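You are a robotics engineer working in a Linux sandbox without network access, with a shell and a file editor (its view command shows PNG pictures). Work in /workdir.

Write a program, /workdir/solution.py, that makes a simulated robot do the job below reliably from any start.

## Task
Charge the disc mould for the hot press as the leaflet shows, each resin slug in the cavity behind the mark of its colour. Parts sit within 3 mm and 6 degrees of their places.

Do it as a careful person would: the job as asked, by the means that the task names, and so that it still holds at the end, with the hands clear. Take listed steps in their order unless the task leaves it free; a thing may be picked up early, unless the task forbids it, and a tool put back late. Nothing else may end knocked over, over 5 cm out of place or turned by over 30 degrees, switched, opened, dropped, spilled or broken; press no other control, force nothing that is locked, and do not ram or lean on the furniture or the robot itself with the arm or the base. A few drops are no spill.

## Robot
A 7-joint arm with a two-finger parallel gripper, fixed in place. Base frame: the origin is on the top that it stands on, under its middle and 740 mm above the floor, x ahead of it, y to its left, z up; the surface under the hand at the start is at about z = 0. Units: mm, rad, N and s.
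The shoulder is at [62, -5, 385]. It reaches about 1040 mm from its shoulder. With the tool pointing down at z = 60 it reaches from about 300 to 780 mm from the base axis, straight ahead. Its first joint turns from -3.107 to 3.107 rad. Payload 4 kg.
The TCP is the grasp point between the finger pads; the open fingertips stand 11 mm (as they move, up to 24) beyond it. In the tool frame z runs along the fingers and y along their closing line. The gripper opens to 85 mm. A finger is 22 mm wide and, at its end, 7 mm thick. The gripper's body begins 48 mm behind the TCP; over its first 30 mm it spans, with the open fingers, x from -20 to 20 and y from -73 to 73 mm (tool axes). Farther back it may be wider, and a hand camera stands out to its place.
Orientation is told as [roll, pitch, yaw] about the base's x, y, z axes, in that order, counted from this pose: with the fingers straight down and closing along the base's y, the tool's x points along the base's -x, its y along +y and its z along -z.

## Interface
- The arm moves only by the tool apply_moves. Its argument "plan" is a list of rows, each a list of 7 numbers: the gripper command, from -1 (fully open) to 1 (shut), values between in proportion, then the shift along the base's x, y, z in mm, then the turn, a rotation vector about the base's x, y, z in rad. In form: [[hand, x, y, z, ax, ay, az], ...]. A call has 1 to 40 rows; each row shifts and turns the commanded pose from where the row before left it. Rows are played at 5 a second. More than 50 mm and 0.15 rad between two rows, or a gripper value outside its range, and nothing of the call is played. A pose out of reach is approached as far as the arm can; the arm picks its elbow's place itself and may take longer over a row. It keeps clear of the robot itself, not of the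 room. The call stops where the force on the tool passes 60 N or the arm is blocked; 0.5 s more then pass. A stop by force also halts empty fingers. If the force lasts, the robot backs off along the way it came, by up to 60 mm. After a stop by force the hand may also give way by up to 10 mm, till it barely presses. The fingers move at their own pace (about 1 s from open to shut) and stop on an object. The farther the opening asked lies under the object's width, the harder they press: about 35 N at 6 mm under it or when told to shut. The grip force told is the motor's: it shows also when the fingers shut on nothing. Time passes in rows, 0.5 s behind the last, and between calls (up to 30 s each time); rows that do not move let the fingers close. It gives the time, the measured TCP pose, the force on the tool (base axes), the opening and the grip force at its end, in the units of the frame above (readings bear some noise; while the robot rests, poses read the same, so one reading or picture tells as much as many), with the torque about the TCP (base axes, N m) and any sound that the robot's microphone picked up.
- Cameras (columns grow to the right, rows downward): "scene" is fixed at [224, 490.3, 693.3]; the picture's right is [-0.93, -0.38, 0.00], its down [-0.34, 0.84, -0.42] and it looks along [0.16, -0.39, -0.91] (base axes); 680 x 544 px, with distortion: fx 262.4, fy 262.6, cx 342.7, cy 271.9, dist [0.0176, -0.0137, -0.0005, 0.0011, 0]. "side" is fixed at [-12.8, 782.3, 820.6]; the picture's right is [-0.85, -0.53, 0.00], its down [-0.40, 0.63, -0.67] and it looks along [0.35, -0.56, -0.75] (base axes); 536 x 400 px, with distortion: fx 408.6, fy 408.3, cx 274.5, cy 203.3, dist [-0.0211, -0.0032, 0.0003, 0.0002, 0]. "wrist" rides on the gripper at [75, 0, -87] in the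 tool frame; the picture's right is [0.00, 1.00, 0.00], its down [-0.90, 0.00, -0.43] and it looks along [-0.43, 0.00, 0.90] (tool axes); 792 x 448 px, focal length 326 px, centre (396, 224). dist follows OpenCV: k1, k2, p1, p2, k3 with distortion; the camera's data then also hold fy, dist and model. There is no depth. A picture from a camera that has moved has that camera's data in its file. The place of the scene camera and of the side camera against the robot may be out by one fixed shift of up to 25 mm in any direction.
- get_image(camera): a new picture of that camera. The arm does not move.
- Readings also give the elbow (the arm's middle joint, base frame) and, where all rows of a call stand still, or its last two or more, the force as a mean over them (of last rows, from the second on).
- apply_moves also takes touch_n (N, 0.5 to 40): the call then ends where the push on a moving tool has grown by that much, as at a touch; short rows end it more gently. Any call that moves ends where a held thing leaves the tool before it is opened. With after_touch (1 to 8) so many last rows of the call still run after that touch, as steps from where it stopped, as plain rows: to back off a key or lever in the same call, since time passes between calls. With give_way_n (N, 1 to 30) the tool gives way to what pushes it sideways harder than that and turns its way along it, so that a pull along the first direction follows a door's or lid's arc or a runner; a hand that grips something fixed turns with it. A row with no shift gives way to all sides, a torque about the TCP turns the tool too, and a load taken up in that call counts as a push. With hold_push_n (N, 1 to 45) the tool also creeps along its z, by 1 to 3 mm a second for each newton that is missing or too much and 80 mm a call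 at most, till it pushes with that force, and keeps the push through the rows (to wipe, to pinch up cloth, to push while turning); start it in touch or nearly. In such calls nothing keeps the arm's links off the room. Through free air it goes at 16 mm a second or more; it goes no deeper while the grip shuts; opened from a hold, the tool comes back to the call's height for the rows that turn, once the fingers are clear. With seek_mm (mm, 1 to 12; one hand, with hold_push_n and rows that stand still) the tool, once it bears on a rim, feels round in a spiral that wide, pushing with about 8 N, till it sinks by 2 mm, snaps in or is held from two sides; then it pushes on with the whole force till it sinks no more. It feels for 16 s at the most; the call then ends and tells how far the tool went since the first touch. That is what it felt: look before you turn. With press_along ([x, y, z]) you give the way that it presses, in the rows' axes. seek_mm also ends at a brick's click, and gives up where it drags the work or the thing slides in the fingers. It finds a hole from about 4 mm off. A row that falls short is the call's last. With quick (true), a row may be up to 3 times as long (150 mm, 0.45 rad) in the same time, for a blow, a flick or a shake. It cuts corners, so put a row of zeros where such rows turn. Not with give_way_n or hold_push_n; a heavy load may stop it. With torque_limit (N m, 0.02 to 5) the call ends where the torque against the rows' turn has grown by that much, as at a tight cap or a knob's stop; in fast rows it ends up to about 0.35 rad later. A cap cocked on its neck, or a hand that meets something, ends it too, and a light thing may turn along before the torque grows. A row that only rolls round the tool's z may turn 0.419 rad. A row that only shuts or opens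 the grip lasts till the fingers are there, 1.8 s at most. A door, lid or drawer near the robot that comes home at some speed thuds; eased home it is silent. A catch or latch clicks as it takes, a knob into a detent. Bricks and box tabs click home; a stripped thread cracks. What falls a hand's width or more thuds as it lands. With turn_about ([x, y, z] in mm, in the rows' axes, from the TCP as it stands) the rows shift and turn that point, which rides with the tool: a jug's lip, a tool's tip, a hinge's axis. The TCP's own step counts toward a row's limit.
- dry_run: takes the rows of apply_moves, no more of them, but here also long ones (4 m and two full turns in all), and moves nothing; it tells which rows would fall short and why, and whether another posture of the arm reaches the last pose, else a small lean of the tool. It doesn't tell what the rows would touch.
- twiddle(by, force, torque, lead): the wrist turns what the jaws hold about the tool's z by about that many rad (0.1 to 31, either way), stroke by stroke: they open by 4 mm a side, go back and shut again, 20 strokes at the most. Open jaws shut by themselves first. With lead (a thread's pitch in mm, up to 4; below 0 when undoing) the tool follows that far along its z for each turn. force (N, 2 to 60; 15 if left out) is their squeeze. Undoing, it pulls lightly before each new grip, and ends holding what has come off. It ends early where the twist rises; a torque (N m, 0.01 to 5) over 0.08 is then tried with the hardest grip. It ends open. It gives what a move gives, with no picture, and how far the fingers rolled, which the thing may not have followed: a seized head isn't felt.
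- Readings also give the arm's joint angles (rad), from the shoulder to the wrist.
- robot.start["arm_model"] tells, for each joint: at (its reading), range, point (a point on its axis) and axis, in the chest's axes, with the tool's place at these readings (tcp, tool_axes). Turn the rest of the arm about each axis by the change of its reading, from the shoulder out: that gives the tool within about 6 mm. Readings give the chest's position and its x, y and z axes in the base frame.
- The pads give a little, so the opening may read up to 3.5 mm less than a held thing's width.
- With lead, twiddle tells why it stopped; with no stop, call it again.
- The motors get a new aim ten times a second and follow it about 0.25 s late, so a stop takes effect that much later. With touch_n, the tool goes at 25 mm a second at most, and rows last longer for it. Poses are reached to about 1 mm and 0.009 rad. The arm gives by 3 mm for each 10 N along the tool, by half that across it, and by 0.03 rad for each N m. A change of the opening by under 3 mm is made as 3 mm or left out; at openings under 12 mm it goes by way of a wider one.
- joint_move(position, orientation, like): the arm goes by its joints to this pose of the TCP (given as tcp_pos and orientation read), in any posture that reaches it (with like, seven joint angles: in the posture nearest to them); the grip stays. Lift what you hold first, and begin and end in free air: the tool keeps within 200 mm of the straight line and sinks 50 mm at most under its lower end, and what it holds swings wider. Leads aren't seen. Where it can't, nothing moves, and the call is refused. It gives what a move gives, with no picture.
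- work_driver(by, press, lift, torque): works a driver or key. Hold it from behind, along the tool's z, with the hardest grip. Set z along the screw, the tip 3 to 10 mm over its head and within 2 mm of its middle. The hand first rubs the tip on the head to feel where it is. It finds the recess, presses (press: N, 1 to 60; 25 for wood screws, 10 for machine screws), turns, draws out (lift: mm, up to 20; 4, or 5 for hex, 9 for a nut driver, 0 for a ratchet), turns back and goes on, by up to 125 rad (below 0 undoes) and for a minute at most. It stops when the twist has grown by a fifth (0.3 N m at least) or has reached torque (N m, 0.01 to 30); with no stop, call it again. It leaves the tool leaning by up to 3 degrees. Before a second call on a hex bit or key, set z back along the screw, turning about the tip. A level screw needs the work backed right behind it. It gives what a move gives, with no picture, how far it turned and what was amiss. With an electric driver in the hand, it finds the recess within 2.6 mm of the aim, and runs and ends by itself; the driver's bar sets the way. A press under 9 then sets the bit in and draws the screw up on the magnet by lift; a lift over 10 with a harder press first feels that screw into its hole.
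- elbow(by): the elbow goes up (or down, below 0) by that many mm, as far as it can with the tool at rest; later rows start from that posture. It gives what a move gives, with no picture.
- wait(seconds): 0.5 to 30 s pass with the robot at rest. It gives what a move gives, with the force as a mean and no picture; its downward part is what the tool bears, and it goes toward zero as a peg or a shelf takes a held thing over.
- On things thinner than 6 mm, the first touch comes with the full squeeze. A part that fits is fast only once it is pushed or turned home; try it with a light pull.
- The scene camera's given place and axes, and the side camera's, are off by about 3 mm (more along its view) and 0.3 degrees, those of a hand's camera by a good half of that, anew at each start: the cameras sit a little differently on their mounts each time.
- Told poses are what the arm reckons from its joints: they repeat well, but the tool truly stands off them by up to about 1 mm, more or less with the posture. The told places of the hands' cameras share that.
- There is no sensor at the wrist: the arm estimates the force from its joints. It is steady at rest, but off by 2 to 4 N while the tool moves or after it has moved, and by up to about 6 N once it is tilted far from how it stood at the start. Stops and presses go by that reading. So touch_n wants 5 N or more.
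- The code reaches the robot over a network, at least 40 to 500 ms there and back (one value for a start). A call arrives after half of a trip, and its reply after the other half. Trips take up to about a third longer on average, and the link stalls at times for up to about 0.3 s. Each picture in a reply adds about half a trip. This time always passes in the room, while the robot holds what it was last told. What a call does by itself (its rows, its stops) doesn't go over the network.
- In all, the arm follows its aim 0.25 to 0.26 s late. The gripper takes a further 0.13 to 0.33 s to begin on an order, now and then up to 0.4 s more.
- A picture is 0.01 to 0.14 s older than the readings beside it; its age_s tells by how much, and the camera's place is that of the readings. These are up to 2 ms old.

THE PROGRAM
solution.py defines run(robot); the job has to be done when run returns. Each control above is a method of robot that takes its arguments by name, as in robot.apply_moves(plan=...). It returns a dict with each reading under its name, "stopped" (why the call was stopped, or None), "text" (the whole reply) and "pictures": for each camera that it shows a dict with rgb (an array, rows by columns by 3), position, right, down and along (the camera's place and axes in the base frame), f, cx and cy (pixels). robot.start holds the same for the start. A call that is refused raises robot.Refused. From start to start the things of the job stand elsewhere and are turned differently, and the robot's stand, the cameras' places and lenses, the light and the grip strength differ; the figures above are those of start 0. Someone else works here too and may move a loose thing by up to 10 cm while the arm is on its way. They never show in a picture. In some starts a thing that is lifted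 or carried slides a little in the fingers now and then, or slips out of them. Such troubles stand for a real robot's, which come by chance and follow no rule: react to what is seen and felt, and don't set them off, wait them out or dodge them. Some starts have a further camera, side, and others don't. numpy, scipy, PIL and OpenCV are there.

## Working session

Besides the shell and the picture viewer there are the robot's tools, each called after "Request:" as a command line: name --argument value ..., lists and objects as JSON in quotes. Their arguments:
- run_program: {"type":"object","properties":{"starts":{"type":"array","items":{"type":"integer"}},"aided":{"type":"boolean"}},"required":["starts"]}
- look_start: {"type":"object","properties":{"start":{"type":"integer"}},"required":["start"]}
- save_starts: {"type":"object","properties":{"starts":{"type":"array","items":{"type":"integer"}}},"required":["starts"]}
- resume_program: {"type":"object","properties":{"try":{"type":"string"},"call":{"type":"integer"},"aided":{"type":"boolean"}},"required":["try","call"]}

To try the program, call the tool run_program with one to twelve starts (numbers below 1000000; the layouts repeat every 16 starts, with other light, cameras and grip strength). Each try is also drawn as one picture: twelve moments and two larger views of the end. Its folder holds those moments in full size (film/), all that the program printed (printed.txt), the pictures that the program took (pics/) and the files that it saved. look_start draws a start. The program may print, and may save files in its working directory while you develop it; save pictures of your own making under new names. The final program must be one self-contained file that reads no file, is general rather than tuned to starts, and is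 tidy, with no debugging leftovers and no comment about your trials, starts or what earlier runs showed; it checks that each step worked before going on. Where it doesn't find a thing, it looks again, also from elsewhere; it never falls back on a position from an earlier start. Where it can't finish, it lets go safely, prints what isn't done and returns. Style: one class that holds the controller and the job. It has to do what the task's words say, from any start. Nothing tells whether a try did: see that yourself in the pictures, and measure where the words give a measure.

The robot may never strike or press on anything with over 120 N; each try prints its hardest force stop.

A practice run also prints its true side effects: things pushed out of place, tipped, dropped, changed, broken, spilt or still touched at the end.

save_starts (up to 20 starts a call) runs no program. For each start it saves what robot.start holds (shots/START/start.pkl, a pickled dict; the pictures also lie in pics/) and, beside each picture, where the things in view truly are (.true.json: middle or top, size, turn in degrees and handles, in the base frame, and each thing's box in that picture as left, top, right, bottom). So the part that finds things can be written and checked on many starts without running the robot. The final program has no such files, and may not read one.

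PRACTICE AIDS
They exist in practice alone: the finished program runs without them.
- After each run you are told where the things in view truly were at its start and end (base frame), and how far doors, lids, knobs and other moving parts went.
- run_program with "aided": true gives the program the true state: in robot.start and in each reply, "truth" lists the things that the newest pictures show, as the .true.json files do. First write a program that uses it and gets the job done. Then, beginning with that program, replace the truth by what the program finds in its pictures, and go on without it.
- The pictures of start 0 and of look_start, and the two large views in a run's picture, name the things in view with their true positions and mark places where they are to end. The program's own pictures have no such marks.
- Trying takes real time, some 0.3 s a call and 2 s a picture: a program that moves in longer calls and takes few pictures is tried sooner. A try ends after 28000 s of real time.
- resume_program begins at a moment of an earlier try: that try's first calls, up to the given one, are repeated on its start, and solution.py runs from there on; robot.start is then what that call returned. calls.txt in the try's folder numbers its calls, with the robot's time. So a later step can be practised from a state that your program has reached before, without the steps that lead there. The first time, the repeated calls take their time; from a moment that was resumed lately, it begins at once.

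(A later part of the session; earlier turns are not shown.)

```bash
cd /workdir; cat dev/src/c_see.py
```

```text
    # ------------------------------------------------------------------ seeing

    @staticmethod
    def edge_field(image, faint):
        """Edge directions as doubled angles, of length near 1 for edges well above `faint`."""
        across, down = (cv2.Sobel(image, cv2.CV_32F, dx, 1 - dx, scale=1 / 8) for dx in (1, 0))
        xx, yy, xy = (cv2.transform(a * b, np.full((1, 3), 1 / 3))
                      for a, b in ((across, across), (down, down), (across, down)))
        return np.dstack([xx - yy, 2 * xy]) / (xx + yy + np.float32(faint ** 2))[..., None]

    @staticmethod
    def sample(image, pixels):
        pixels = np.asarray(pixels, np.float32)
        return cv2.remap(image, pixels[..., 0], pixels[..., 1], cv2.INTER_LINEAR)

    def make_view(self, picture, opening):
        """A picture made ready for measuring: the table scaled to white, and the hand masked out."""
        image = cv2.GaussianBlur(picture["rgb"].astype(np.float32), (0, 0), 0.8)
        pixels = image[::4, ::4].reshape(-1, 3)
        bright = pixels[np.argsort(pixels.sum(1))[int(0.7 * len(pixels)):int(0.92 * len(pixels))]]
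        image /= np.median(bright, axis=0)
        faint = max(0.008, 3.5 * np.median(np.abs(np.diff(image[::3, :, 1], axis=1))))
        told = np.eye(4)
        told[:3] = np.array([picture[key] for key in ("right", "down", "along", "position")], float).T
        view = Item(image=image, faint=faint, field=self.edge_field(image, faint), told=told, tool=self.tool,
                    f=picture["f"], centre=np.array([picture["cx"], picture["cy"]], float),
                    clear=np.zeros(image.shape[:2], np.uint8))
        view.clear[3:-3, 3:-3] = 1
        for points in self.hand(round(opening))[:9]:
            self.blank(view, view.clear, self.apply(self.tool, points), 4)
        return view

    def camera(self, view):
        return view.told @ self.mount

    def project(self, view, points):
        local = self.apply(inv(self.camera(view)), points)
        return view.f * local[..., :2] / np.maximum(local[..., 2:], 1) + view.centre

    def blank(self, view, mask, points, rim):
        """Clears the mask where the convex body of these points shows."""
        points = points[self.apply(inv(self.camera(view)), points)[:, 2] > 15]
        if len(points) > 2:
            hull = cv2.convexHull(np.rint(self.project(view, points)).astype(np.int32))
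            cv2.fillConvexPoly(mask, hull, 0)
            cv2.polylines(mask, [hull], True, 0, 2 * rim)

    def shows(self, view, points, things=None):
        """Which of these points are in the picture and not hidden."""
        seen = self.sample(view.clear, self.project(view, points)[None])[0] > 0
        things = self.present() if things is None else things
        seen[seen] = self.first_hit(self.camera(view)[:3, 3], points[seen], things, 0.6) >= 1
        return seen

    def visible_edges(self, thing, view):
        """The thing's edge samples that this view shows, with the outlines of its round walls."""
        eye = self.apply(inv(thing.pose), self.camera(view)[:3, 3])
        edges = [thing.edges]
        for (radius, low, high), side in product(thing.walls, (-1, 1)):
            if norm(eye[:2]) > radius + 0.25 * abs(eye[2]):
                angle = np.arctan2(eye[1], eye[0]) + side * np.arccos(radius / norm(eye[:2]))
                x, y = radius * np.cos(angle), radius * np.sin(angle)
                edges.append(self.line((x, y, low), (x, y, high), 3))
        edges = np.vstack(edges)
        probes = self.apply(thing.pose, edges[:, :3] + edges[:, 6:] * UP)
        return edges[self.shows(view, probes, self.present(thing) + [thing])]

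    def trace(self, pose, edges, view):
        """Edge samples in the room, their pixels, and the edges' normals in the picture."""
        points = self.apply(pose, edges[:, :3])
        pixels = self.project(view, points)
        way = self.project(view, points + 0.1 * edges[:, 3:6] @ pose[:3, :3].T) - pixels
        return points, pixels, way[:, ::-1] * (1, -1) / (norm(way, axis=1, keepdims=True) + 1e-12)

    def agreement(self, pose, edges, view, shifts):
        """For each shift, how many of the edge samples fall on a like edge of the picture."""
        points, _, normals = self.trace(pose, edges, view)
        field = self.sample(view.field, self.project(view, points + np.array(shifts)[:, None]))
        across, down = normals.T
        return field[..., 0] @ (across ** 2 - down ** 2) + field[..., 1] @ (2 * across * down)

    def evidence(self, thing, views, shifts=((0, 0, 0),)):
        """How much of the thing's outline the pictures bear out (for each shift), and out of how much."""
        total, count = np.zeros(len(shifts)), 0
        for view in views:
            edges = self.visible_edges(thing, view)
            if len(edges):
                total += self.agreement(thing.pose, edges, view, shifts)
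                count += len(edges)
        return total, count

    def match(self, thing, views):
        total, count = self.evidence(thing, views)
        return total[0] / max(count, 15)

    def misfit(self, pose, edges, view, reach):
        """Pixel distances from the model's edges to the picture's, their weights, and their
        derivatives by a shift and turn of the thing and of the camera on its mount."""
        camera = self.camera(view)
        points, pixels, normals = self.trace(pose, edges, view)
        local = self.apply(inv(camera), points)
        scale = view.f / local[:, 2:]
        span = np.maximum(reach * scale, 1.5)
        steps = np.arange(-np.ceil(span.max()) - 1, np.ceil(span.max()) + 1.1, 0.5)
        probes = pixels[:, None] + steps[:, None] * normals[:, None]
        along = (normals[:, ::-1] * (1, -1))[:, None]
        profile = sum(self.sample(view.image, probes + offset * along) for offset in (-1, 0, 1)) / 3
        slope = norm(profile[:, 2:] - profile[:, :-2], axis=2) / np.sqrt(3)
        before, peak, after = slope[:, :-2], slope[:, 1:-1], slope[:, 2:]
        merit = (peak >= before) * (peak > after) * np.sqrt(peak) * np.exp(-(steps[2:-2] / span) ** 2)
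        best = np.arange(len(edges)), merit.argmax(1)
        before, peak, after = before[best], peak[best], after[best]
        error = steps[2:-2][best[1]] + np.clip(0.25 * (after - before) / (2 * peak - before - after + 1e-9), -1, 1)
        weight = (merit[best] > 0) * peak ** 2 / (peak ** 2 + view.faint ** 2) / (1 + (2.5 * error / span[:, 0]) ** 2) ** 2
        by_local = scale * np.c_[normals, -(normals * local[:, :2]).sum(1) / local[:, 2]]
        by_shift = by_local @ camera[:3, :3].T
        return (error, weight, np.c_[by_shift, np.cross(points - pose[:3, 3], by_shift)],
                -np.c_[by_local, np.cross(local, by_local)])

    def fit(self, things, views, sway, reach=5.0, axes=np.eye(3), calibrate=False):
        """Moves the things, and if asked the camera on its mount, till the edges fit the pictures."""
        believed = [thing.pose for thing in things]
        axes = np.kron(np.eye(2), axes)
        stiffness = axes @ np.diag(np.array(sway, float) ** -2) @ axes.T
        mount_stiffness = np.diag(np.repeat([2.0, 0.004], 3) ** -2) * (1 if calibrate else 1e12)
        for step, width in enumerate(np.geomspace(reach, 1.0, 8)):
            if step % 3 == 0:
                sights = [(i, view, self.visible_edges(thing, view)) for i, thing in enumerate(things) for view in views]
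            normal = np.kron(np.eye(len(things) + 1), stiffness)
            normal[-6:, -6:] = mount_stiffness
            pull = np.concatenate([stiffness @ self.change(thing.pose, pose) for thing, pose in zip(things, believed)]
                                  + [calibrate * mount_stiffness @ self.change(self.mount, np.eye(4))])
            for view in views if calibrate else ():
                error, weight, _, by_mount = self.misfit(view.tool, self.pad_edges(), view, width)
                normal[-6:, -6:] += by_mount.T * weight @ by_mount / len(views)
                pull[-6:] += by_mount.T @ (weight * error) / len(views)
            for i, view, edges in sights:
                if len(edges):
                    error, weight, by_thing, by_mount = self.misfit(things[i].pose, edges, view, width)
                    slopes, index = np.c_[by_thing, by_mount], np.r_[6 * i:6 * i + 6, -6:0]
                    normal[np.ix_(index, index)] += slopes.T * weight @ slopes
                    pull[index] += slopes.T @ (weight * error)
            updates = np.linalg.solve(normal, pull).reshape(-1, 2, 3)
            for thing, update in zip(things, updates):
                thing.pose = self.moved(thing.pose, *update)
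            self.mount = self.mount @ self.frame(*updates[-1])

    def find_pads(self, view):
        """A first correction of the camera's place on its mount, from where the open fingers show."""
        shifts = np.array(list(product(np.arange(-7.5, 7.6, 0.75), repeat=3))) @ view.tool[:3, :3].T
        best = shifts[self.agreement(view.tool, self.pad_edges(), view, shifts).argmax()]
        self.mount = self.frame(-best @ view.told[:3, :3])

    def colour(self, points, views, things=None):
        """The middling colour of these points in the views that show them, or None."""
        seen = [self.sample(view.image, self.project(view, points)[None])[0][self.shows(view, points, things)]
                for view in views]
        return np.median(np.vstack(seen), axis=0) if sum(map(len, seen)) > 2 else None

    def own_colour(self, thing, views):
        if thing.kind in ROUND:
            spots = [(x, y, z) for x, y in product((-6, 0, 6), repeat=2) for z in (-thing.top, thing.top)]
            spots += [(x, y, 0) for x, y, *_ in self.circle(14.5, 0)[::4]]
        else:
            spots = [(x, y, thing.top) for x in range(-80, 81, 20) for y in (-20, 20)]
        return self.colour(self.apply(thing.pose, spots), views, self.present(thing) + [thing])

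    def top_view(self, views, masks, height, corner, shape):
        """The edges that the views agree on at a height, as a map of 2 mm squares."""
        squares = np.array([[2.0, 0, corner[0]], [0, 2.0, corner[1]], [0, 0, height], [0, 0, 1]])
        total, count = np.zeros((*shape[::-1], 2), np.float32), np.zeros(shape[::-1], np.float32)
        for view, mask in zip(views, masks):
            lens = np.array([[view.f, 0, view.centre[0]], [0, view.f, view.centre[1]], [0, 0, 1]])
            warp = lens @ inv(self.camera(view))[:3] @ squares
            image, valid = (cv2.warpPerspective(layer, warp, shape, flags=cv2.INTER_LINEAR | cv2.WARP_INVERSE_MAP)
                            for layer in (view.image, mask))
            depth = warp[2, 0] * np.arange(shape[0]) + warp[2, 1] * np.arange(shape[1])[:, None] + warp[2, 2]
            valid = np.float32(valid * (depth > 50) * np.clip(2.5 - depth / 300, 0, 1))
            total += self.edge_field(image, 2 * view.faint) * valid[..., None]
            count += valid
        return total / np.maximum(count, min(len(views), 1.5))[..., None]

    def candidates(self, outlines, heights, views, count):
        """The places where one of the level outlines shows best: (index of the outline, place)."""
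        masks = [view.clear.copy() for view in views]
        for (view, mask), thing in product(zip(views, masks), self.present()):
            if thing.kind in ("stand", "leaflet") + ROUND:
                for body in thing.solids:
                    between = [body.corners * share + body.corners[::-1] * (1 - share) for share in (1, 0.8, 0.6)]
                    self.blank(view, mask, self.apply(thing.pose, np.vstack(between)), 3)
            else:
                for pixel in self.trace(thing.pose, self.visible_edges(thing, view), view)[1]:
                    cv2.circle(mask, tuple(int(round(value)) for value in pixel), 3, 0, -1)
        eyes = np.array([view.told[:2, 3] for view in views])
        corner = np.maximum(eyes.min(0) - 450, (-100, -900))
        shape = tuple(int(size) for size in (np.minimum(eyes.max(0) + 450, (900, 1000)) - corner) / 2)
        half = int(np.abs(np.vstack(outlines)[:, :2]).max() / 2) + 2
        best, which = np.zeros(shape[::-1], np.float32), np.zeros(shape[::-1], int)
        for level, height in enumerate(heights):
            edges = cv2.copyMakeBorder(self.top_view(views, masks, height, corner, shape), *[half] * 4, cv2.BORDER_CONSTANT)
            for index, outline in enumerate(outlines):
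                stencil = np.zeros((2 * half + 1, 2 * half + 1, 2), np.float32)
                x, y, _, dx, dy = outline.T[:5]
                cells = np.rint(y / 2).astype(int) + half, np.rint(x / 2).astype(int) + half
                np.add.at(stencil, cells, np.c_[dy * dy - dx * dx, -2 * dx * dy] / len(outline))
                score = cv2.matchTemplate(edges, cv2.GaussianBlur(stencil, (0, 0), 0.6), cv2.TM_CCORR)
                which[score > best] = level * len(outlines) + index
                best = np.maximum(best, score)
        for _ in range(count):
            _, score, _, (column, row) = cv2.minMaxLoc(best)
            if score < 0.12:
                return
            level, index = divmod(which[row, column], len(outlines))
            yield index, np.array([corner[0] + 2 * column, corner[1] + 2 * row, heights[level]])
            cv2.circle(best, (column, row), 11, 0, -1)

    @staticmethod
    def plate_kind(colour):
        red, green, blue = colour / colour.max()
        return "block" if blue > 0.7 else "plate" if green < 0.55 else "liner"

    def find_flat(self, thing, views, heights, sway=RESTING):
        """Looks for a board or plate whose top is at one of these heights."""
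        turns = np.radians(np.arange(0, 360 if thing.kind == "bolster" else 180, 3.0))
        face = thing.edges[np.abs(thing.edges[:, 2] - thing.top) < 2]
        spins = [self.frame(turn=turn * UP) for turn in turns]
        outlines = [np.c_[self.apply(spin, face[:, :3]), self.apply(spin, face[:, 3:6])] for spin in spins]
        trial, found, best = self.model(thing.kind), None, 0.5
        for index, place in self.candidates(outlines, heights, views, 5):
            trial.pose = self.frame(place - thing.top * UP, turns[index] * UP)
            self.fit([trial], views, sway, 6)
            colour, score = self.own_colour(trial, views), self.match(trial, views)
            if thing.kind in HEIGHT and (colour is None or self.plate_kind(colour) != thing.kind):
                continue
            if score > best:
                found, best = trial.pose, score
        thing.pose = found

    def scan(self, thing, poses, shifts, views):
        """Puts the thing at that pose and shift which the pictures bear out best."""
        results = []
        for thing.pose in poses:
            total, count = self.evidence(thing, views, shifts)
            results.append((total.max() - 0.2 * count, self.moved(thing.pose, shifts[total.argmax()])))
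        thing.pose = max(results, key=lambda result: result[0])[1]

    def find_leaflet(self, views):
        """The leaflet stands behind the bolster; it only matters as something to keep clear of."""
        behind = self.bolster.pose @ self.frame((0, 230, -BOLSTER_HEIGHT))
        shifts = np.array(list(product(range(-90, 91, 4), range(-90, 91, 4), [0])))
        self.scan(self.leaflet, [self.moved(behind, 0, np.radians(turn) * UP) for turn in range(-10, 11)], shifts, views)
        self.fit([self.leaflet], views, LEVEL)

    def mark_for(self, colour):
        """The cavity whose mark is most like this colour."""
        def shade(rgb):
            return np.r_[(rgb - rgb.mean()) / (rgb.max() + 0.15), 0.3 * rgb.mean()]
        return int(np.argmin([norm(shade(colour) - shade(mark)) for mark in self.marks]))

    def identify(self, place, views):
        """The slug or punch, standing or lying, that explains best what shows at a place."""
        views = sorted((view for view in views if self.shows(view, place[None] + 5 * UP)[0]),
                       key=lambda view: norm(view.told[:3, 3] - place))[:4]
        shifts = np.array(list(product(np.arange(-10, 11, 2.0), np.arange(-10, 11, 2.0), [0])))
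        base = place * (1, 1, 0) + np.mean(self.ground(np.array(self.circle(9, 0))[:, :3] + place)) * UP
        found, best = None, 0.0
        for kind, tilt, height, step in ATTITUDES:
            trial = self.model(kind)
            poses = [self.frame(base + height * UP, np.radians(heading) * UP) @ self.frame(turn=(0, np.radians(tilt), 0))
                     for heading in range(0, 360, step)]
            self.scan(trial, poses, shifts, views)
            self.fit([trial], views, ANYHOW, 4)
            (total, count), colour = self.evidence(trial, views), self.own_colour(trial, views)
            if colour is None or self.gap(trial.pose[None, :3, 3], self.present()) < 5:
                continue
            steel = colour.min() > 0.7 * colour.max() and colour.mean() > 0.42
            self.note(kind, tilt, trial, total, count, colour)
            if steel == (kind == "punch") and total[0] > 0.45 * max(count, 30) and total[0] - 0.25 * count > best:
                found, best = trial, total[0] - 0.25 * count
                found.cavity = self.mark_for(colour) if kind == "slug" else None
        return found

    def find_round(self, views, heights):
        """Looks for the slugs and punches whose places aren't known."""
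        rings = [np.array(self.circle(WIDTH[kind] / 2, 0)) for kind in ROUND]
        for _, place in self.candidates(rings, heights, views, 20):
            lost = [part for part in self.parts if part.kind in ROUND and part.pose is None]
            if not lost:
                return
            if any(thing.kind in ROUND and norm(thing.pose[:2, 3] - place[:2]) < 25 for thing in self.present()):
                continue
            found = self.identify(place, views)
            for part in lost if found else ():
                if part.kind == found.kind and found.cavity in (None, part.cavity):
                    part.pose = found.pose
                    break

    def read_marks(self, views):
        spots = np.array([(x, MARKS_ROW + y, 0) for x in (-7, 0, 7) for y in (-2, 2)], float)
        return [self.colour(self.apply(self.bolster.pose, spots + (x, 0, 0)), views) for x in CAVITIES]
```

```bash
cd /workdir; cat dev/src/d_move.py dev/src/e_plan.py
```

```text
    # ------------------------------------------------------------------ moving

    def take(self, reply):
        """Takes over the readings of a reply."""
        self.reply = reply
        self.tool = self.frame(reply["tcp_pos"])
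        self.tool[:3, :3] = Rotation.from_euler("xyz", reply["orientation"]).as_matrix() @ TOOL_DOWN
        if self.held:
            self.held.pose = self.tool @ self.grasp

    def rows(self, poses, step, turn):
        rows, start = [], self.aim
        for pose in poses:
            change = self.change(start, pose)
            count = int(max(norm(change[:3]) / step, norm(change[3:]) / turn)) + 1
            rows += [[self.command, *(change / count).tolist()]] * count
            start = pose
        return rows

    def move(self, poses, step=30.0, **options):
        """Goes straight from pose to pose; tells whether it got to the last one."""
        rows = self.rows(poses, step, 0.12)
        for first in range(0, len(rows), 40):
            self.take(self.robot.apply_moves(plan=rows[first:first + 40], **options))
            if self.reply["stopped"]:
                self.aim = self.tool
                self.note("stopped", self.reply["stopped"], self.reply["tcp_pos"], self.reply["ft_force"])
                return False
        miss = self.change(poses[-1], self.tool)
        arrived = norm(miss[:3]) < 8 and norm(miss[3:]) < 0.05
        self.aim = poses[-1] if arrived else self.tool
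        if not arrived: self.note("missed", miss, self.reply["joint angles"])
        return arrived

    def rise(self, height, **options):
        return self.move([self.moved(self.aim, height * UP)], 15, **options)

    def open_to(self, opening):
        self.command = float(np.clip(1 - opening / 42.5, -1, 1))
        self.take(self.robot.apply_moves(plan=[[self.command, 0, 0, 0, 0, 0, 0]] * 2))

    def settle(self):
        self.take(self.robot.wait(seconds=0.5))

    def look(self):
        self.settle()
        return self.make_view(self.robot.get_image(camera="wrist")["pictures"]["wrist"], self.reply["grip_width"])

    def posture(self, pose):
        """A tool pose as the arm feels it: the wrist's bearing and radius, the TCP's height,
        the tool's lean (sideways, outward), and its roll away from camera-outward."""
        wrist = pose[:3, 3] - HAND_LENGTH * pose[:3, 2] - self.shoulder
        bearing = np.arctan2(wrist[1], wrist[0])
        axes = self.frame(turn=-bearing * UP)[:3, :3] @ pose[:3, :3] @ CAMERA_OUTWARD
        lean = np.array([-axes[1, 2], axes[0, 2]])
        lean *= np.arctan2(norm(lean), axes[2, 2]) / (norm(lean) + 1e-12)
        roll = np.arctan2(axes[1, 0] - axes[0, 1], axes[0, 0] + axes[1, 1])
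        return np.array([bearing, norm(wrist[:2]), pose[2, 3], *lean, roll])

    def pose_at(self, posture):
        bearing, radius, height, side, outward, roll = posture
        pose = self.frame(turn=bearing * UP) @ self.frame((radius, 0, 0), (side, outward, 0)) @ self.frame(turn=roll * UP)
        pose[:3, :3] = pose[:3, :3] @ CAMERA_OUTWARD
        pose[:2, 3] += self.shoulder[:2] + HAND_LENGTH * pose[:2, 2]
        pose[2, 3] = height
        return pose

    def joints(self, pose):
        """Roughly the joint angles that reach a pose with the elbow up; None out of reach."""
        bearing, radius = self.posture(pose)[:2]
        rise = pose[2, 3] - HAND_LENGTH * pose[2, 2] - self.shoulder[2]
        span = np.hypot(radius, rise)
        if not WRIST_RANGE[0] - 8 < span < WRIST_RANGE[1] + 8:
            return None
        shoulder = np.arctan2(radius, rise) - np.arccos((UPPER_ARM ** 2 + span ** 2 - FOREARM ** 2) / (2 * UPPER_ARM * span))
        elbow = np.arccos((span ** 2 - UPPER_ARM ** 2 - FOREARM ** 2) / (2 * UPPER_ARM * FOREARM))
        forearm = self.frame(turn=bearing * UP) @ self.frame(turn=(0, shoulder + elbow - np.pi, 0))
        axes = forearm[:3, :3].T @ pose[:3, :3] @ CAMERA_OUTWARD
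        swivel = np.arctan(axes[1, 2] / (axes[0, 2] + 1e-9))
        bend = np.arctan2(axes[0, 2] * np.cos(swivel) + axes[1, 2] * np.sin(swivel), axes[2, 2])
        twist = np.arctan2(axes[1, 0] - axes[0, 1], axes[0, 0] + axes[1, 1])
        return np.array([bearing, shoulder, 0, elbow, swivel, bend, twist - swivel])

    def strain(self, pose):
        """How awkward a pose is for the arm; infinite where it can't be held."""
        _, radius, _, side, outward, roll = self.posture(pose)
        lean = np.hypot(side, outward)
        span = np.hypot(radius, pose[2, 3] - HAND_LENGTH * pose[2, 2] - self.shoulder[2])
        if lean > 1.0 or abs(roll) > 2.6 or not WRIST_RANGE[0] < span < WRIST_RANGE[1]:
            return np.inf
        joints = self.joints(pose)
        if abs(joints[5]) > 1.9:
            return np.inf
        cramp = max(0, WRIST_RANGE[0] + 20 - span, span + 25 - WRIST_RANGE[1])
        return 0.3 * roll ** 2 + 2 * lean + cramp / 12 + 2 * max(0, abs(joints[6]) - 2.4) * min(1, 4 * abs(joints[5]))

    def clearance(self, pose, opening, things, load=None):
        """The room that the hand, and the points that it carries, have at a pose."""
        points = self.apply(pose, np.vstack(self.hand(round(opening)) + ([] if load is None else [load])))
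        return self.gap(points, things, min(30, points[:, 2].min()))

    def route(self, start, end, opening, part=None, grasp=None, margin=12.0):
        """Poses that swing the tool round the arm's axis from start to end, as low as is safe."""
        things, load = self.present(part), part and self.apply(grasp, part.skin)
        margin = min([margin] + [self.clearance(pose, opening, things, load) - 1 for pose in (start, end)])
        first, last = self.posture(start), self.posture(end)
        for height, radius in ((0, 999), (150, 999), (200, 999), (200, 450), (270, 450), (370, 400)):
            lifted = [np.r_[ends[:2], max(ends[2], min(height, 200)), ends[3:]] for ends in (first, last)]
            inner = [np.r_[ends[0], min(ends[1], radius), max(ends[2], height), ends[3:]] for ends in lifted]
            corners, path = [first, lifted[0], inner[0], inner[1], lifted[1], last], []
            for a, b in zip(corners, corners[1:]):
                count = int(np.ceil(norm((b - a) * (max(a[1], b[1]), 1, 1, 300, 300, 220)) / 25 - 1e-6))
                path += [self.pose_at(a + (b - a) * (i + 1) / count) for i in range(count)]
            if all(self.joints(pose) is not None and self.clearance(pose, opening, things, load) > margin for pose in path):
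                return path or [end]
        return None

    def feasible(self, legs):
        """Asks the robot whether it could follow these legs from where it stands."""
        stride = sum(map(len, legs)) // (36 - len(legs)) + 1
        poses = [pose for leg in legs for pose in leg[::-stride][::-1]]
        try:
            text = self.robot.dry_run(plan=self.rows(poses, 4000, 7))["text"]
        except self.robot.Refused as why:
            self.note("dry refused", why)
            return False
        if "short" in text: self.note("dry", text[:260])
        return "short" not in text

    def swing(self, pose):
        """Goes by the joints to a pose, ending with the elbow up."""
        joints = self.joints(pose)
        if joints is None:
            return False
        try:
            self.take(self.robot.joint_move(
                position=pose[:3, 3].tolist(), like=np.clip(joints, -3, 3).tolist(),
                orientation=Rotation.from_matrix(pose[:3, :3] @ TOOL_DOWN).as_euler("xyz").tolist()))
        except self.robot.Refused as why:
            self.note("swing refused", why)
            return False
        self.aim = self.tool if self.reply["stopped"] else pose
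        self.note("swing", joints, self.reply["joint angles"], self.reply["stopped"])
        return not self.reply["stopped"]

    def unwind(self):
        """Puts the elbow back up and the wrist straight where they have wandered off."""
        joints, wanted = np.array(self.reply["joint angles"]), self.joints(self.aim)
        if wanted is not None and (abs(joints[2]) > 0.45 or abs(joints[4] - wanted[4]) > 1.5):
            self.note("unwind", joints)
            self.swing(self.aim)

    def travel(self, end):
        path = self.route(self.aim, end, self.reply["grip_width"], self.held, self.grasp)
        if path is None: self.note("no route")
        return path is not None and self.move(path[1::2] + [end] if len(path) % 2 else path[1::2], 30 if self.held else 45)

    def viewpoint(self, place, aside, distance):
        """A tool pose from which the camera sees a place from one side, or None."""
        bearing = np.arctan2(*(place - self.shoulder)[1::-1])
        for extra, lean in product((0, 50, 110), (0, 0.15, -0.15, 0.3, -0.3, 0.45, -0.45, 0.6)):
            axes = self.frame(turn=bearing * UP)[:3, :3] @ self.frame(turn=(0, lean, 0))[:3, :3] @ CAMERA_OUTWARD
            pose = self.frame(place + axes @ (0, aside, -distance - extra))
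            pose[:3, :3] = axes
            if self.strain(pose) < 2.2 and self.clearance(pose, 85, self.present()) > 25:
                return pose
        return None

    def inspect(self, place, distance=130.0):
        """Close pictures of a place from two sides."""
        poses = [self.viewpoint(place, aside, distance) for aside in (-55, 55)]
        poses = sorted((pose for pose in poses if pose is not None), key=lambda pose: norm(pose[:3, 3] - self.aim[:3, 3]))
        views = []
        for pose in poses:
            if self.travel(pose):
                self.unwind()
                views.append(self.look())
        return views

    def survey(self, height=0.0):
        """Pictures of the whole top, taken from above everything that stands on it."""
        poses = [self.frame(np.add(place, height * UP), np.radians(heading) * UP) @ self.frame(turn=(0, np.radians(tilt), 0))
                 for place, heading, tilt in SURVEY]
        for pose in poses:
            pose[:3, :3] = pose[:3, :3] @ TOOL_DOWN
        self.command = -1.0
        if self.leaflet.pose is None:
            self.rise(max(0, 370 - self.aim[2, 3]))
            self.swing(poses[0])
            self.find_pads(self.look())
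        else:
            self.travel(poses[0])
            self.unwind()
        views = []
        for pose in poses:
            self.move([pose], 45)
            views.append(self.look())
        return views

    # ------------------------------------------------------------------ choosing grips

    def seat(self, part):
        """Where a part belongs in the mould."""
        if part.kind in ROUND:
            height = SEAT[part.kind] - SEAT["block"] - self.block.top + part.top
            return self.block.pose @ self.frame((CAVITIES[part.cavity], 0, height))
        return self.bolster.pose @ self.frame((0, 0, SEAT[part.kind] + part.top))

    def grips(self, part, final):
        """The ways to hold a part across its y axis: (cost, the tool's pose in the part's axes)."""
        def grip(anchor, tilt, depth):
            pose = self.frame(anchor, (0, tilt, 0))
            pose[:3, :3] = pose[:3, :3] @ TOOL_DOWN
            return pose @ self.frame((depth - self.fingertip(WIDTH[part.kind])) * UP)

        if part.kind in ROUND:
            for tilt in np.radians(np.arange(-24, 25, 8) if final else np.arange(-140, 141, 10)):
                if part.kind == "punch":
                    yield 4 * abs(tilt), grip((0, 0, 10), tilt, 8)
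                else:
                    yield 6 * abs(tilt), grip((0, 0, 4), tilt, max(5.5 - 10 * abs(np.sin(tilt)), 1 if final else 4))
            return
        offsets, per_mm, dips = {"liner": ((30, 50, 62, 75), 0.05, (10, 6.5, 2)), "block": ((15, 30), 0.15, (20, 13)),
                                 "plate": ((15, 30, 45), 0.12, (16, 8))}[part.kind]
        for offset, tilt, (rank, dip) in product((0, *offsets, *np.negative(offsets)),
                                                 np.radians(np.arange(-40, 41, 8)), enumerate(dips)):
            depth = (dip - 11 * abs(np.sin(tilt))) / np.cos(tilt)
            if dip > 13 * abs(np.sin(tilt)):
                yield per_mm * abs(offset) + 2 * abs(tilt) + 4 * rank, grip((offset, 0, part.top), tilt, depth)

    def spins(self, part, pose):
        """The poses that a part at this pose can't be told from, the first with a level y axis."""
        if part.kind not in ROUND:
            return [pose, pose @ self.frame(turn=np.pi * UP)]
        level = np.arctan2(pose[2, 1], pose[2, 0])
        return [pose @ self.frame(turn=(level + turn) * UP) for turn in np.radians(np.arange(0, 360, 15))]

    @staticmethod
    def retreat(pose):
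        """The steepest way up that keeps the fingers beside what lies between them."""
        way = UP - pose[2, 1] * pose[:3, 1]
        return way / norm(way)

    def cheapest(self, poses, rate):
        """The three best of these tool poses, by the arm's strain and by what `rate` adds to it."""
        rated = []
        for strain, index in sorted((self.strain(pose), index) for index, pose in enumerate(poses)):
            if strain == np.inf or len(rated) == 3 and strain > rated[-1][0]:
                break
            cost, pose = rate(poses[index])
            if cost < np.inf:
                rated = sorted(rated + [(strain + cost, pose)], key=lambda entry: entry[0])[:3]
        return rated

    def shaft(self, pose, way, openings, things, least):
        """The cost of coming straight down to a pose: infinite with less room than `least`."""
        room = self.clearance(pose, openings[0], things)
        for height in (0, 12, 28, 50, HOVER):
            higher = self.moved(pose, height * way)
            if room < least or self.strain(higher) == np.inf:
                return np.inf
            room = min(room, self.clearance(higher, openings[1], things))
        return 0.5 * max(0, 7 - room) if room >= least else np.inf

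    def rate_pick(self, part, pose):
        if abs(pose[2, 1]) > 0.55:
            return np.inf, pose
        width = WIDTH[part.kind]
        least = -0.5 if part.kind == "liner" and pose[2, 3] < 36 else 1.5
        return 4 * abs(pose[2, 1]) + self.shaft(pose, self.retreat(pose), (width, width + 16), self.present(part), least), pose

    def letting_go(self, part, pose, final):
        """How far above a pose the hand has to let go for want of room; None if that is too high."""
        others, height = self.present(part), 0.0
        most = {"liner": 24.0, "slug": 22.5}.get(part.kind, 0.0) if final else 2.0
        while height <= most:
            room = self.clearance(self.moved(pose, height * UP), WIDTH[part.kind], others)
            if room > 0.95:
                return height
            height += max(0.5, 1 - room)
        return None

    def rate_place(self, part, pose, final):
        height = self.letting_go(part, pose, final) if abs(pose[2, 1]) < 0.2 else None
        if height is None:
            return np.inf, pose
        width, low = WIDTH[part.kind], self.moved(pose, height * UP)
        loose = [thing for thing in self.present(part) if thing is not self.block or part.kind != "slug"]
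        return 0.1 * height + self.shaft(low, UP, (width, width + 9), loose, 0.9), pose

    def above(self, part, pose, final):
        """The pose high over a place from which a held part is taken down to it."""
        return self.moved(pose, (PIN_HEIGHT + 22 - SEAT[part.kind] if final and part.kind not in ROUND else HOVER) * UP)

    def plan(self, part, goals, final):
        """The easiest grip with which the arm can take a part from where it is to one of the goals."""
        order = counter()
        queue = [(cost, next(order), grip, None, None) for cost, grip in self.grips(part, final)]
        heapq.heapify(queue)
        starts, ends = self.spins(part, part.pose), [spin for goal in goals for spin in self.spins(part, goal)]
        opening, asked = WIDTH[part.kind], 0
        while queue and asked < 25:
            cost, _, grip, pick, place = heapq.heappop(queue)
            if pick is None:
                picks = self.cheapest([start @ grip for start in starts], lambda pose: self.rate_pick(part, pose))
                places = picks and self.cheapest([end @ grip for end in ends], lambda pose: self.rate_place(part, pose, final))
                for (first, pick), (second, place) in product(picks, places):
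                    heapq.heappush(queue, (cost + first + second, next(order), grip, pick, place))
                continue
            asked += 1
            hover, lifted = self.moved(pick, HOVER * self.retreat(pick)), self.moved(pick, HOVER * UP)
            over = self.above(part, place, final)
            low = self.moved(place, self.letting_go(part, place, final) * UP)
            legs = [self.route(self.aim, hover, opening + 16), [pick], [lifted],
                    self.route(lifted, over, opening, part, inv(grip)), [low], [over]]
            if all(legs) and self.feasible(legs):
                self.note("plan", part.kind, final, cost, grip, self.posture(pick), self.posture(place))
                return Item(grip=grip, pick=pick, goal=place @ inv(grip), final=final)
        return None

    def rests(self, part, upright):
        """Free places near the charge board where a round part can be put down for a better grip."""
        board = self.bolster if self.tray.pose is None else self.tray
        others = [thing for thing in self.present(part) if thing is not self.tray]
        ring, spots = np.array(self.circle(30, 0))[::6, :3], []
        for spot in self.apply(board.pose, list(product(range(-160, 161, 40), range(-240, 241, 40), [0]))):
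            heights = self.ground(np.vstack([ring + spot, spot]), part)
            spot[2] = heights.max()
            if 390 < norm((spot - self.shoulder)[:2]) < 540 and np.ptp(heights) < 1 and spot[2] < 12:
                room = self.gap(spot[None] + 12 * UP, others, 130)
                if room > 50 and norm(spot - part.pose[:3, 3]) > 50:
                    spots.append((-room, len(spots), spot))
        spots = [spot for _, _, spot in sorted(spots)[:10:2]]
        if upright:
            return [self.frame(spot + part.top * UP) for spot in spots]
        tilt, height = (83, 16) if part.kind == "punch" else (90, 14.5)
        return [self.frame(spot + height * UP, heading * UP) @ self.frame(turn=(0, np.radians(tilt), 0))
                for spot in spots[:3] for heading in np.arange(8) * np.pi / 4]
```

```bash
cd /workdir; cat dev/src/f_job.py dev/src/z_debug.py
```

```text
    # ------------------------------------------------------------------ the job

    def find_all(self):
        """Finds the mould, the parts and what stands about, and calibrates the camera on them."""
        flats = [(part, RACK_HEIGHT + HEIGHT[part.kind]) for part in (self.block, self.parts[-1], self.parts[0])]
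        flats += [(self.bolster, BOLSTER_HEIGHT), (self.tray, 8), (self.rack, 8)]
        for height in (0, 40, 80):
            views = self.survey(height)
            for thing, top in flats:
                if thing.pose is None:
                    self.find_flat(thing, views, [top], LEVEL)
                    self.fit([known for known, _ in flats if known.pose is not None], views, LEVEL, calibrate=True)
            if self.bolster.pose is not None:
                self.find_leaflet(views)
                self.marks = self.read_marks(views)
                if all(mark is not None for mark in self.marks):
                    self.search(views, (16, 24, 32, 40))
                    return
        raise RuntimeError("the bolster and its marks were not found")

    def search(self, views, heights=(16, 24, 32, 40, 50, 62, 76)):
        """Looks in these pictures for the parts whose places aren't known."""
        for part in self.parts:
            if part.pose is None and part.kind not in ROUND:
                self.find_flat(part, views, HEIGHT[part.kind] + np.array([0, 10, 20, 32, 48]), ANYHOW)
        if any(part.pose is None and part.kind in ROUND for part in self.parts):
            self.find_round(views, heights)

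    def confirm(self, part, views):
        """Brings a loose part's pose up to date, or forgets it if the part isn't there."""
        self.fit([part], views, ANYHOW if part.kind in ROUND else RESTING, 4)
        colour = self.own_colour(part, views)
        self.note("confirm", part, self.match(part, views), colour)
        if self.match(part, views) < 0.4 or colour is None or not self.looks_like(part, colour):
            part.pose = None
        return part.pose is not None

    def looks_like(self, part, colour):
        if part.kind not in ROUND:
            return self.plate_kind(colour) == part.kind
        steel = colour.min() > 0.7 * colour.max() and colour.mean() > 0.42
        return steel if part.kind == "punch" else not steel and self.mark_for(colour) == part.cavity

    def is_seated(self, part, views):
        """Whether the pictures show the part in its place in the mould."""
        seat = part.pose = self.seat(part)
        if part.kind == "slug":
            spots = self.apply(seat, list(product((-3, 0, 3), (-3, 0, 3), [part.top])))
            colour = self.colour(spots, views, self.present(part, self.block, self.parts[0]))
            self.note("seated?", part, colour)
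            return colour is not None and self.looks_like(part, colour)
        self.fit([part], views, (3, 3, 3, 0.05, 0.05, 0.03), 3)
        error, colour = self.change(seat, part.pose), self.own_colour(part, views)
        self.note("seated?", part, error, self.match(part, views), colour)
        return (self.match(part, views) > 0.45 and norm(error[:3]) < 2.5 and norm(error[3:5]) < 0.05
                and colour is not None and self.looks_like(part, colour))

    def locate(self, part, place):
        """Looks closely round a place where the part should be, and everywhere if it isn't there."""
        views = [] if place is None else self.inspect(place)
        if views:
            near_mould = norm((place - self.bolster.pose[:3, 3])[:2]) < 130
            if near_mould and part.lifted:
                self.fit([self.bolster], views, RESTING, 4)
                if self.block.seated:
                    self.fit([self.block], views, RESTING, 3)
                part.seated = self.is_seated(part, views)
                if part.seated:
                    return
                part.pose = None
            for other in self.parts:
                if other.pose is not None and not other.seated and norm((other.pose[:3, 3] - place)[:2]) < 110:
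                    if other is part and part.kind in ROUND:
                        at, part.pose = part.pose[:3, 3], None
                        found = self.identify(at, views)
                        if found and found.kind == part.kind and found.cavity in (None, part.cavity):
                            part.pose = found.pose
                    else:
                        self.confirm(other, views)
            self.search(views)
        if part.pose is None:
            self.note("not near", part)
            self.search(self.survey())

    def holding(self):
        """Whether the part is still between the fingers."""
        if self.held and abs(self.reply["grip_width"] - WIDTH[self.held.kind] + 1.5) > 5:
            self.note("lost", self.held, self.reply["grip_width"])
            self.held = None
        return self.held is not None

    def pick(self, part, plan):
        """Takes a part up, following it by sight till the fingers are nearly round it."""
        pick, way = plan.pick, self.retreat(plan.pick)
        self.command = 1 - (WIDTH[part.kind] + 16) / 42.5
        if not self.travel(self.moved(pick, HOVER * way)):
            return False
        views, planned = [], part.pose
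        for height in (HOVER, 36):
            self.move([self.moved(pick, height * way)], 20)
            views.append(self.look())
            if self.match(part, views[-1:]) < 0.15 or not self.confirm(part, views):
                part.pose = None
                self.rise(HOVER - height)
                return False
            if part.kind in ROUND:
                turn = np.cross(planned[:3, 2], part.pose[:3, 2])
                pick = self.moved(plan.pick, part.pose[:3, 3] - planned[:3, 3] + np.cross(turn, plan.pick[:3, 3] - planned[:3, 3]) * 0)
            else:
                pick = part.pose @ inv(planned) @ plan.pick
        arrived = self.move([self.moved(pick, 30 * way)]) and self.move([pick], 5, touch_n=10)
        if arrived or norm(self.tool[:3, 3] - pick[:3, 3]) < 2.5:
            self.open_to(0)
            self.note("gripped", self.reply["grip_width"], self.reply["grip_force"], self.change(pick, self.tool), self.reply["ft_force"])
            self.held, self.grasp = part, inv(self.tool) @ part.pose
            part.lifted = True
            if self.holding():
                self.rise(HOVER)
                self.note("lifted", self.reply["grip_width"], self.reply["ft_force"], self.reply["torque"], self.change(self.aim, self.tool))
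                return self.holding()
            self.open_to(WIDTH[part.kind] + 16)
        self.move([self.moved(self.aim, HOVER * way)], 15)
        return False

    def measure_grasp(self, view):
        """Finds how the held part lies in the fingers, where it may have slid or swung."""
        part, axes = self.held, self.tool[:3, :3]
        before = part.pose
        self.fit([part], [view], IN_HAND, 4, axes)
        if self.match(part, [view]) < 0.55:
            pads = self.tool @ self.frame((self.fingertip(WIDTH[part.kind]) - 6) * UP)
            swings = [pads @ self.frame(turn=(0, swing, 0)) @ inv(pads) @ before for swing in np.arange(-0.5, 0.51, 0.05)]
            shifts = np.array(list(product(np.arange(-15, 15.1, 1.5), [0], np.arange(-6, 10.1, 1.5)))) @ axes.T
            self.scan(part, swings, shifts, [view])
            self.fit([part], [view], IN_HAND, 2, axes)
        self.note("in hand", part, (self.change(before, part.pose).reshape(2, 3) @ axes).ravel(), self.match(part, [view]))
        self.grasp = inv(self.tool) @ part.pose

    def tool_for(self, goal):
        """The tool pose that puts the held part at a goal; a round part may spin as it likes."""
        if self.held.kind in ROUND:
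            spin = inv(goal) @ self.held.pose
            goal = goal @ self.frame(turn=np.arctan2(spin[1, 0] - spin[0, 1], spin[0, 0] + spin[1, 1]) * UP)
        elif goal[:3, 0] @ self.held.pose[:3, 0] < 0:
            goal = goal @ self.frame(turn=np.pi * UP)
        return goal @ inv(self.grasp)

    def release(self):
        part, self.held = self.held, None
        self.open_to(WIDTH[part.kind] + 9)
        self.move([self.moved(self.aim, 20 * UP)], 8)
        self.rise(HOVER - 20)

    def insert(self, part):
        """Lines the held part up with the pins or its cavity by sight, and lowers it by feel."""
        target = self.block if part.kind in ROUND else self.bolster
        mouth = (SEAT["block"] + HEIGHT["block"] if part.kind in ROUND else PIN_HEIGHT) - SEAT[part.kind]
        view = self.look()
        self.measure_grasp(view)
        for attempt in range(4):
            for _ in range(3):
                self.move([self.moved(self.tool_for(self.seat(part)), (mouth + 9) * UP)], 15)
                view = self.look()
                if not self.holding():
                    return
                self.measure_grasp(view)
                before = target.pose
                self.fit([target], [view], (1.5, 1.5, 0.7, 0.003, 0.003, 0.01), 3)
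                wanted = self.moved(self.tool_for(self.seat(part)), (mouth + 9) * UP)
                error = self.change(self.tool, wanted)
                self.note("align", error, "target", self.change(before, target.pose), self.match(target, [view]), self.reply["ft_force"], self.reply["joint angles"])
                if norm(error[:2]) < 0.8 and norm(error[3:]) < 0.015:
                    break
            seated = self.tool_for(self.seat(part))
            height = self.letting_go(part, seated, True)
            if height is None:
                break
            self.move([self.moved(seated, (mouth + 5) * UP)])
            self.move([self.moved(seated, (height or -4) * UP)], 3, touch_n=10)
            left = self.tool[2, 3] - seated[2, 3] - height
            self.note("lowered", height, left, self.change(seated, self.tool), self.reply["ft_force"], self.reply["torque"])
            if not self.holding():
                return
            if left < 2.5:
                self.release()
                part.pose = self.seat(part)
                return
            self.move([self.moved(seated, (mouth + 9) * UP)], 8)
        raise RuntimeError("insertion failed")

    def set_down(self, part, goal):
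        self.measure_grasp(self.look())
        if self.holding():
            pose = self.tool_for(goal)
            self.move([self.moved(pose, 14 * UP)], 20)
            self.move([self.moved(pose, -4 * UP)], 3, touch_n=6)
            if self.holding():
                self.release()

    def install(self, part):
        place = None if part.pose is None else part.pose[:3, 3]
        part.lifted = False
        for _ in range(14):
            self.locate(part, place)
            if part.seated:
                return
            if part.pose is None:
                place = None
                continue
            plan = self.plan(part, [self.seat(part)], True)
            for upright in (True, False) if part.kind in ROUND else ():
                plan = plan or self.plan(part, self.rests(part, upright), False)
            if plan is None:
                break
            place = part.pose[:3, 3]
            if self.pick(part, plan):
                self.travel(self.above(part, plan.goal @ plan.grip, plan.final))
                if self.holding():
                    if plan.final:
                        self.insert(part)
                    else:
                        self.set_down(part, plan.goal)
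                place = part.pose[:3, 3] * (1, 1, 0) + min(part.pose[2, 3], 60) * UP
        raise RuntimeError(f"the {NAME[part.kind]} could not be put in its place")

    def charge(self):
        try:
            self.find_all()
            for part in self.parts:
                self.install(part)
            print("The mould is charged.")
        except (RuntimeError, self.robot.Refused) as why:
            print(f"Stopped: {why}. Not done: " + ", ".join(NAME[part.kind] for part in self.parts if not part.seated))


def run(robot):
    MouldCharger(robot).charge()


def _fmt(a):
    if isinstance(a, Item):
        if a.pose is None: return a.kind + ' LOST'
        R = a.pose[:3, :3]
        return '%s%s@%s y%.1f t%.1f' % (a.kind, '' if a.cavity is None else a.cavity, _fmt(a.pose[:3, 3]), np.degrees(np.arctan2(R[1, 0], R[0, 0])), np.degrees(np.arccos(np.clip(R[2, 2], -1, 1))))
    if isinstance(a, np.ndarray) and a.shape == (4, 4):
        return 'T%s tilt %.0f' % (_fmt(a[:3, 3]), np.degrees(np.arctan2(-a[0, 2], -a[2, 2])))
    if isinstance(a, (np.ndarray, list, tuple)): return '[' + ' '.join(_fmt(x) for x in a) + ']'
    if isinstance(a, (float, np.floating)): return '%.3f' % a if abs(a) < 0.1 else '%.2f' % a if abs(a) < 10 else '%.1f' % a
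    return str(a)
_LOG = []
def _note(self, *a):
    _LOG.append('%6.1f #%d ' % (self.reply.get('clock', 0), _N[0]) + ' '.join(_fmt(x) for x in a))
MouldCharger.note = _note
_N = [0]
class _Spy:
    def __init__(self, r): self._r = r; self.start = r.start; self.Refused = r.Refused
    def __getattr__(self, k):
        f = getattr(self._r, k)
        def g(**kw):
            _N[0] += 1
            r = f(**kw)
            if 'sound' in r or 'heard' in r.get('text', ''): _LOG.append('   sound #%d %s' % (_N[0], r.get('sound') or r['text'][-150:]))
            return r
        return g
def run(robot):
    import traceback, time
    m = MouldCharger(_Spy(robot))
    try: m.charge()
    except Exception: _LOG.append(traceback.format_exc()); print(_LOG[-1][-300:])
    open('log.txt', 'w').write('\n'.join(_LOG) + '\n')
    print('clock', m.reply['clock'], 'calls', _N[0], 'cpu %.0f' % time.process_time())
```

```bash
cd /workdir; ls runs | tail -20; ls runs/009_start32; grep -v -E "^ *[0-9.]+ #[0-9]+ (slug|punch) [0-9]+ " runs/009_start32/log.txt | cut -c1-220 | tail -50
```

```text
006_start2
007_start16
007_start17
007_start18
007_start19
007_start20
007_start21
007_start22
007_start23
008_start24
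008_start25
008_start26
008_start27
008_start28
008_start29
008_start30
008_start31
009_start32
009_start33
009_start46
calls.txt
film
film.png
log.txt
pics
printed.txt
solution.py
 198.0 #128 in hand slug0@[327.5 260.5 67.6] y36.0 t1.1 [0.63 0.006 -0.26 -0.001 0.004 0.000] 0.87
 198.0 #128 align [1.23 0.60 -2.82 -0.003 0.001 0.000] target [0.066 0.27 0.16 0.001 -0.000 0.001] 0.89 [-0.30 2.10 -0.80] [0.52 0.76 -0.33 2.09 0.59 0.39 0.29]
 200.2 #131 in hand slug0@[327.6 260.6 67.6] y36.0 t1.1 [-0.079 0.10 -0.043 -0.001 0.000 0.000] 0.86
 200.2 #131 align [1.20 0.61 -2.78 -0.002 0.001 0.000] target [0.087 0.048 0.037 0.001 -0.000 0.000] 0.89 [-0.30 2.20 -0.90] [0.52 0.76 -0.33 2.09 0.59 0.39 0.29]
 202.7 #133 lowered 18.0 2.54 [-0.60 -0.61 20.6 0.006 -0.004 -0.002] [4.10 1.60 -0.90] [-0.080 -0.040 0.060]
 205.8 #137 in hand slug0@[327.0 260.4 67.0] y36.0 t1.0 [-0.14 -0.16 -0.090 -0.001 0.000 0.000] 0.86
 205.8 #137 align [1.74 0.53 -2.22 -0.002 0.002 0.000] target [-0.062 -0.22 -0.081 0.000 -0.000 -0.000] 0.89 [-0.70 0.30 -1.80] [0.52 0.76 -0.33 2.10 0.59 0.38 0.28]
 207.9 #140 in hand slug0@[327.0 260.4 67.0] y35.9 t1.0 [0.005 -0.018 -0.041 -0.001 -0.001 0.000] 0.85
 207.9 #140 align [1.77 0.51 -2.26 -0.002 0.003 0.000] target [0.002 0.005 -0.007 0.000 -0.000 -0.000] 0.90 [-0.70 0.30 -1.80] [0.52 0.76 -0.33 2.10 0.59 0.38 0.28]
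 209.9 #143 in hand slug0@[327.0 260.6 67.0] y36.0 t0.9 [0.11 -0.005 -0.004 -0.001 0.000 0.000] 0.86
 209.9 #143 align [1.78 0.49 -2.25 -0.002 0.003 0.000] target [-0.018 0.091 0.001 0.000 -0.000 -0.000] 0.89 [-0.70 0.30 -1.80] [0.52 0.76 -0.33 2.10 0.59 0.38 0.28]
 212.5 #145 lowered 18.2 2.30 [-0.68 -0.59 20.4 0.004 -0.005 0.001] [1.20 0.90 0.50] [0.070 -0.19 0.010]
 222.4 #154 seated? slug0@[328.6 261.2 29.6] y-89.9 t0.9 [0.86 0.73 0.29]
 229.1 #160 confirm slug3@[320.6 528.9 16.4] y-127.6 t1.7 0.94 [0.24 0.45 0.86]
 229.1 #160 confirm punch1@[379.6 514.5 24.0] y4.4 t1.2 0.74 [0.90 0.93 0.98]
 229.1 #160 confirm punch3@[392.9 640.3 17.4] y130.0 t82.2 0.57 [0.66 0.65 0.65]
 229.1 #161 plan slug True 2.16 T[0.000 0.000 22.3] tilt -0 [1.17 618.5 39.7 -0.004 -0.037 -0.10] [0.68 351.9 51.9 0.010 0.012 0.075]
 234.7 #165 confirm slug1@[307.4 579.6 15.7] y4.8 t3.2 0.90 [0.27 0.27 0.28]
 237.3 #168 confirm slug1@[307.9 580.3 17.3] y-2.1 t2.6 0.88 [0.25 0.26 0.27]
 241.7 #171 gripped 28.8 32.5 [-2.15 -0.78 2.52 0.002 -0.001 -0.002] [-1.20 1.40 0.60]
 243.6 #172 lifted 28.8 [0.50 1.40 -0.40] [-0.10 0.000 -0.12] [-2.05 -0.28 3.42 0.002 -0.001 -0.002]
 249.0 #175 in hand slug1@[325.9 220.6 113.4] y-19.7 t0.9 [-1.50 -1.69 1.54 0.000 0.100 0.000] 0.78
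 251.7 #178 in hand slug1@[327.0 220.6 66.9] y-19.9 t0.8 [0.14 -0.070 0.17 -0.001 0.003 0.000] 0.77
 251.7 #178 align [1.79 0.56 -2.60 -0.006 0.003 0.000] target [0.081 -0.14 -0.30 0.000 -0.000 0.000] 0.91 [0.40 -0.80 -0.90] [0.57 0.71 -0.15 2.17 0.30 0.30 -0.22]
 253.7 #181 in hand slug1@[326.5 220.4 67.1] y-19.9 t0.9 [-0.36 -0.13 -0.23 -0.001 0.001 0.000] 0.77
 253.7 #181 align [1.77 0.54 -2.63 0.002 -0.001 -0.000] target [-0.38 -0.058 0.10 0.000 -0.000 -0.000] 0.90 [0.40 -0.10 -1.10] [0.58 0.71 -0.15 2.16 0.30 0.32 -0.22]
 255.8 #184 in hand slug1@[326.5 220.5 67.0] y-19.9 t0.9 [0.044 -0.024 0.041 -0.001 0.001 0.000] 0.77
 255.8 #184 align [1.80 0.52 -2.65 0.002 -0.001 -0.000] target [0.027 0.025 -0.068 0.000 -0.000 0.000] 0.90 [0.40 -0.10 -1.10] [0.58 0.71 -0.15 2.16 0.30 0.32 -0.22]
 258.3 #186 lowered 16.7 2.74 [-1.00 -0.22 19.4 -0.003 -0.000 0.000] [0.90 -0.90 -0.60] [-0.080 -0.64 0.14]
 261.4 #190 in hand slug1@[326.6 221.3 65.7] y-19.9 t0.6 [0.50 0.020 0.65 -0.000 0.008 0.000] 0.83
 261.4 #190 align [1.94 -0.11 -1.10 -0.003 0.005 0.000] target [0.038 0.060 0.27 0.001 -0.000 0.000] 0.89 [0.60 2.00 -3.40] [0.58 0.72 -0.15 2.16 0.30 0.32 -0.22]
 263.4 #193 in hand slug1@[326.5 221.3 66.2] y-19.9 t0.7 [0.13 -0.002 0.43 0.001 -0.002 -0.000] 0.80
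 263.4 #193 align [2.19 -0.066 -1.59 -0.002 0.003 0.000] target [0.18 0.14 -0.021 0.000 -0.000 -0.001] 0.91 [-0.10 1.90 -3.30] [0.58 0.71 -0.15 2.16 0.30 0.32 -0.22]
 265.5 #196 in hand slug1@[326.5 221.4 66.2] y-19.9 t0.7 [-0.030 -0.052 -0.006 0.001 0.000 -0.000] 0.80
 265.5 #196 align [2.15 -0.040 -1.62 -0.003 0.002 0.000] target [0.015 0.020 -0.026 0.000 -0.000 -0.000] 0.90 [-0.10 1.80 -3.30] [0.58 0.71 -0.15 2.16 0.30 0.32 -0.22]
 268.3 #198 lowered 15.7 3.39 [-0.85 -0.26 19.1 0.000 -0.003 0.000] [2.80 0.000 -0.40] [-0.18 -0.080 0.14]
 271.4 #202 in hand slug1@[326.6 221.0 66.9] y-19.9 t0.7 [0.13 -0.006 0.42 0.000 0.002 -0.000] 0.78
 271.4 #202 align [2.09 0.48 -2.51 -0.005 0.003 0.000] target [0.008 0.063 -0.21 -0.000 -0.000 0.000] 0.90 [-0.70 0.90 -1.70] [0.58 0.71 -0.15 2.16 0.30 0.32 -0.22]
 273.4 #205 in hand slug1@[326.6 220.9 66.8] y-19.9 t0.8 [-0.049 -0.021 0.076 0.001 -0.001 -0.000] 0.78
 273.4 #205 align [2.10 0.51 -2.46 -0.004 0.001 0.000] target [0.005 0.019 -0.023 0.000 -0.000 -0.000] 0.89 [-0.70 0.90 -1.60] [0.58 0.71 -0.15 2.16 0.30 0.32 -0.22]
 275.5 #208 in hand slug1@[326.6 220.9 66.8] y-19.9 t0.8 [0.013 0.019 -0.017 0.000 0.000 -0.000] 0.78
 275.5 #208 align [2.08 0.52 -2.49 -0.004 0.001 0.000] target [-0.007 -0.001 -0.018 0.000 -0.000 -0.000] 0.89 [-0.60 1.00 -1.60] [0.58 0.71 -0.15 2.16 0.30 0.32 -0.22]
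 278.3 #210 lowered 15.3 2.81 [-1.18 -0.32 18.1 0.004 -0.005 0.000] [1.50 1.40 1.30] [-0.21 -0.26 0.050]
 281.4 #214 in hand slug1@[326.6 220.4 67.1] y-19.9 t0.8 [-0.33 -0.077 -0.13 -0.000 -0.000 0.000] 0.76
 281.4 #214 align [2.03 1.04 -2.75 -0.004 0.001 0.000] target [-0.026 -0.031 -0.015 0.000 -0.000 0.000] 0.90 [-1.50 1.70 0.10] [0.58 0.71 -0.15 2.16 0.30 0.32 -0.22]
 283.5 #217 in hand slug1@[327.1 221.4 67.1] y-19.9 t0.8 [0.33 0.15 -0.27 0.000 0.001 -0.000] 0.80
 283.5 #217 align [1.55 0.13 -2.76 -0.005 0.001 0.000] target [0.049 0.086 0.036 0.000 -0.000 0.000] 0.89 [-0.80 1.20 0.30] [0.58 0.71 -0.15 2.16 0.30 0.32 -0.22]
 285.5 #220 in hand slug1@[327.2 221.4 67.2] y-19.9 t0.8 [-0.001 -0.065 -0.10 0.000 0.001 -0.000] 0.80
 285.5 #220 align [1.51 0.087 -2.84 -0.005 0.001 0.000] target [0.015 -0.008 0.018 0.000 -0.000 -0.000] 0.90 [-0.90 1.30 0.30] [0.58 0.71 -0.15 2.16 0.30 0.32 -0.22]
 288.5 #222 lowered 15.8 3.23 [-0.91 -0.19 19.0 -0.004 -0.002 0.000] [2.70 0.000 1.00] [-0.42 -0.20 -0.23]
```

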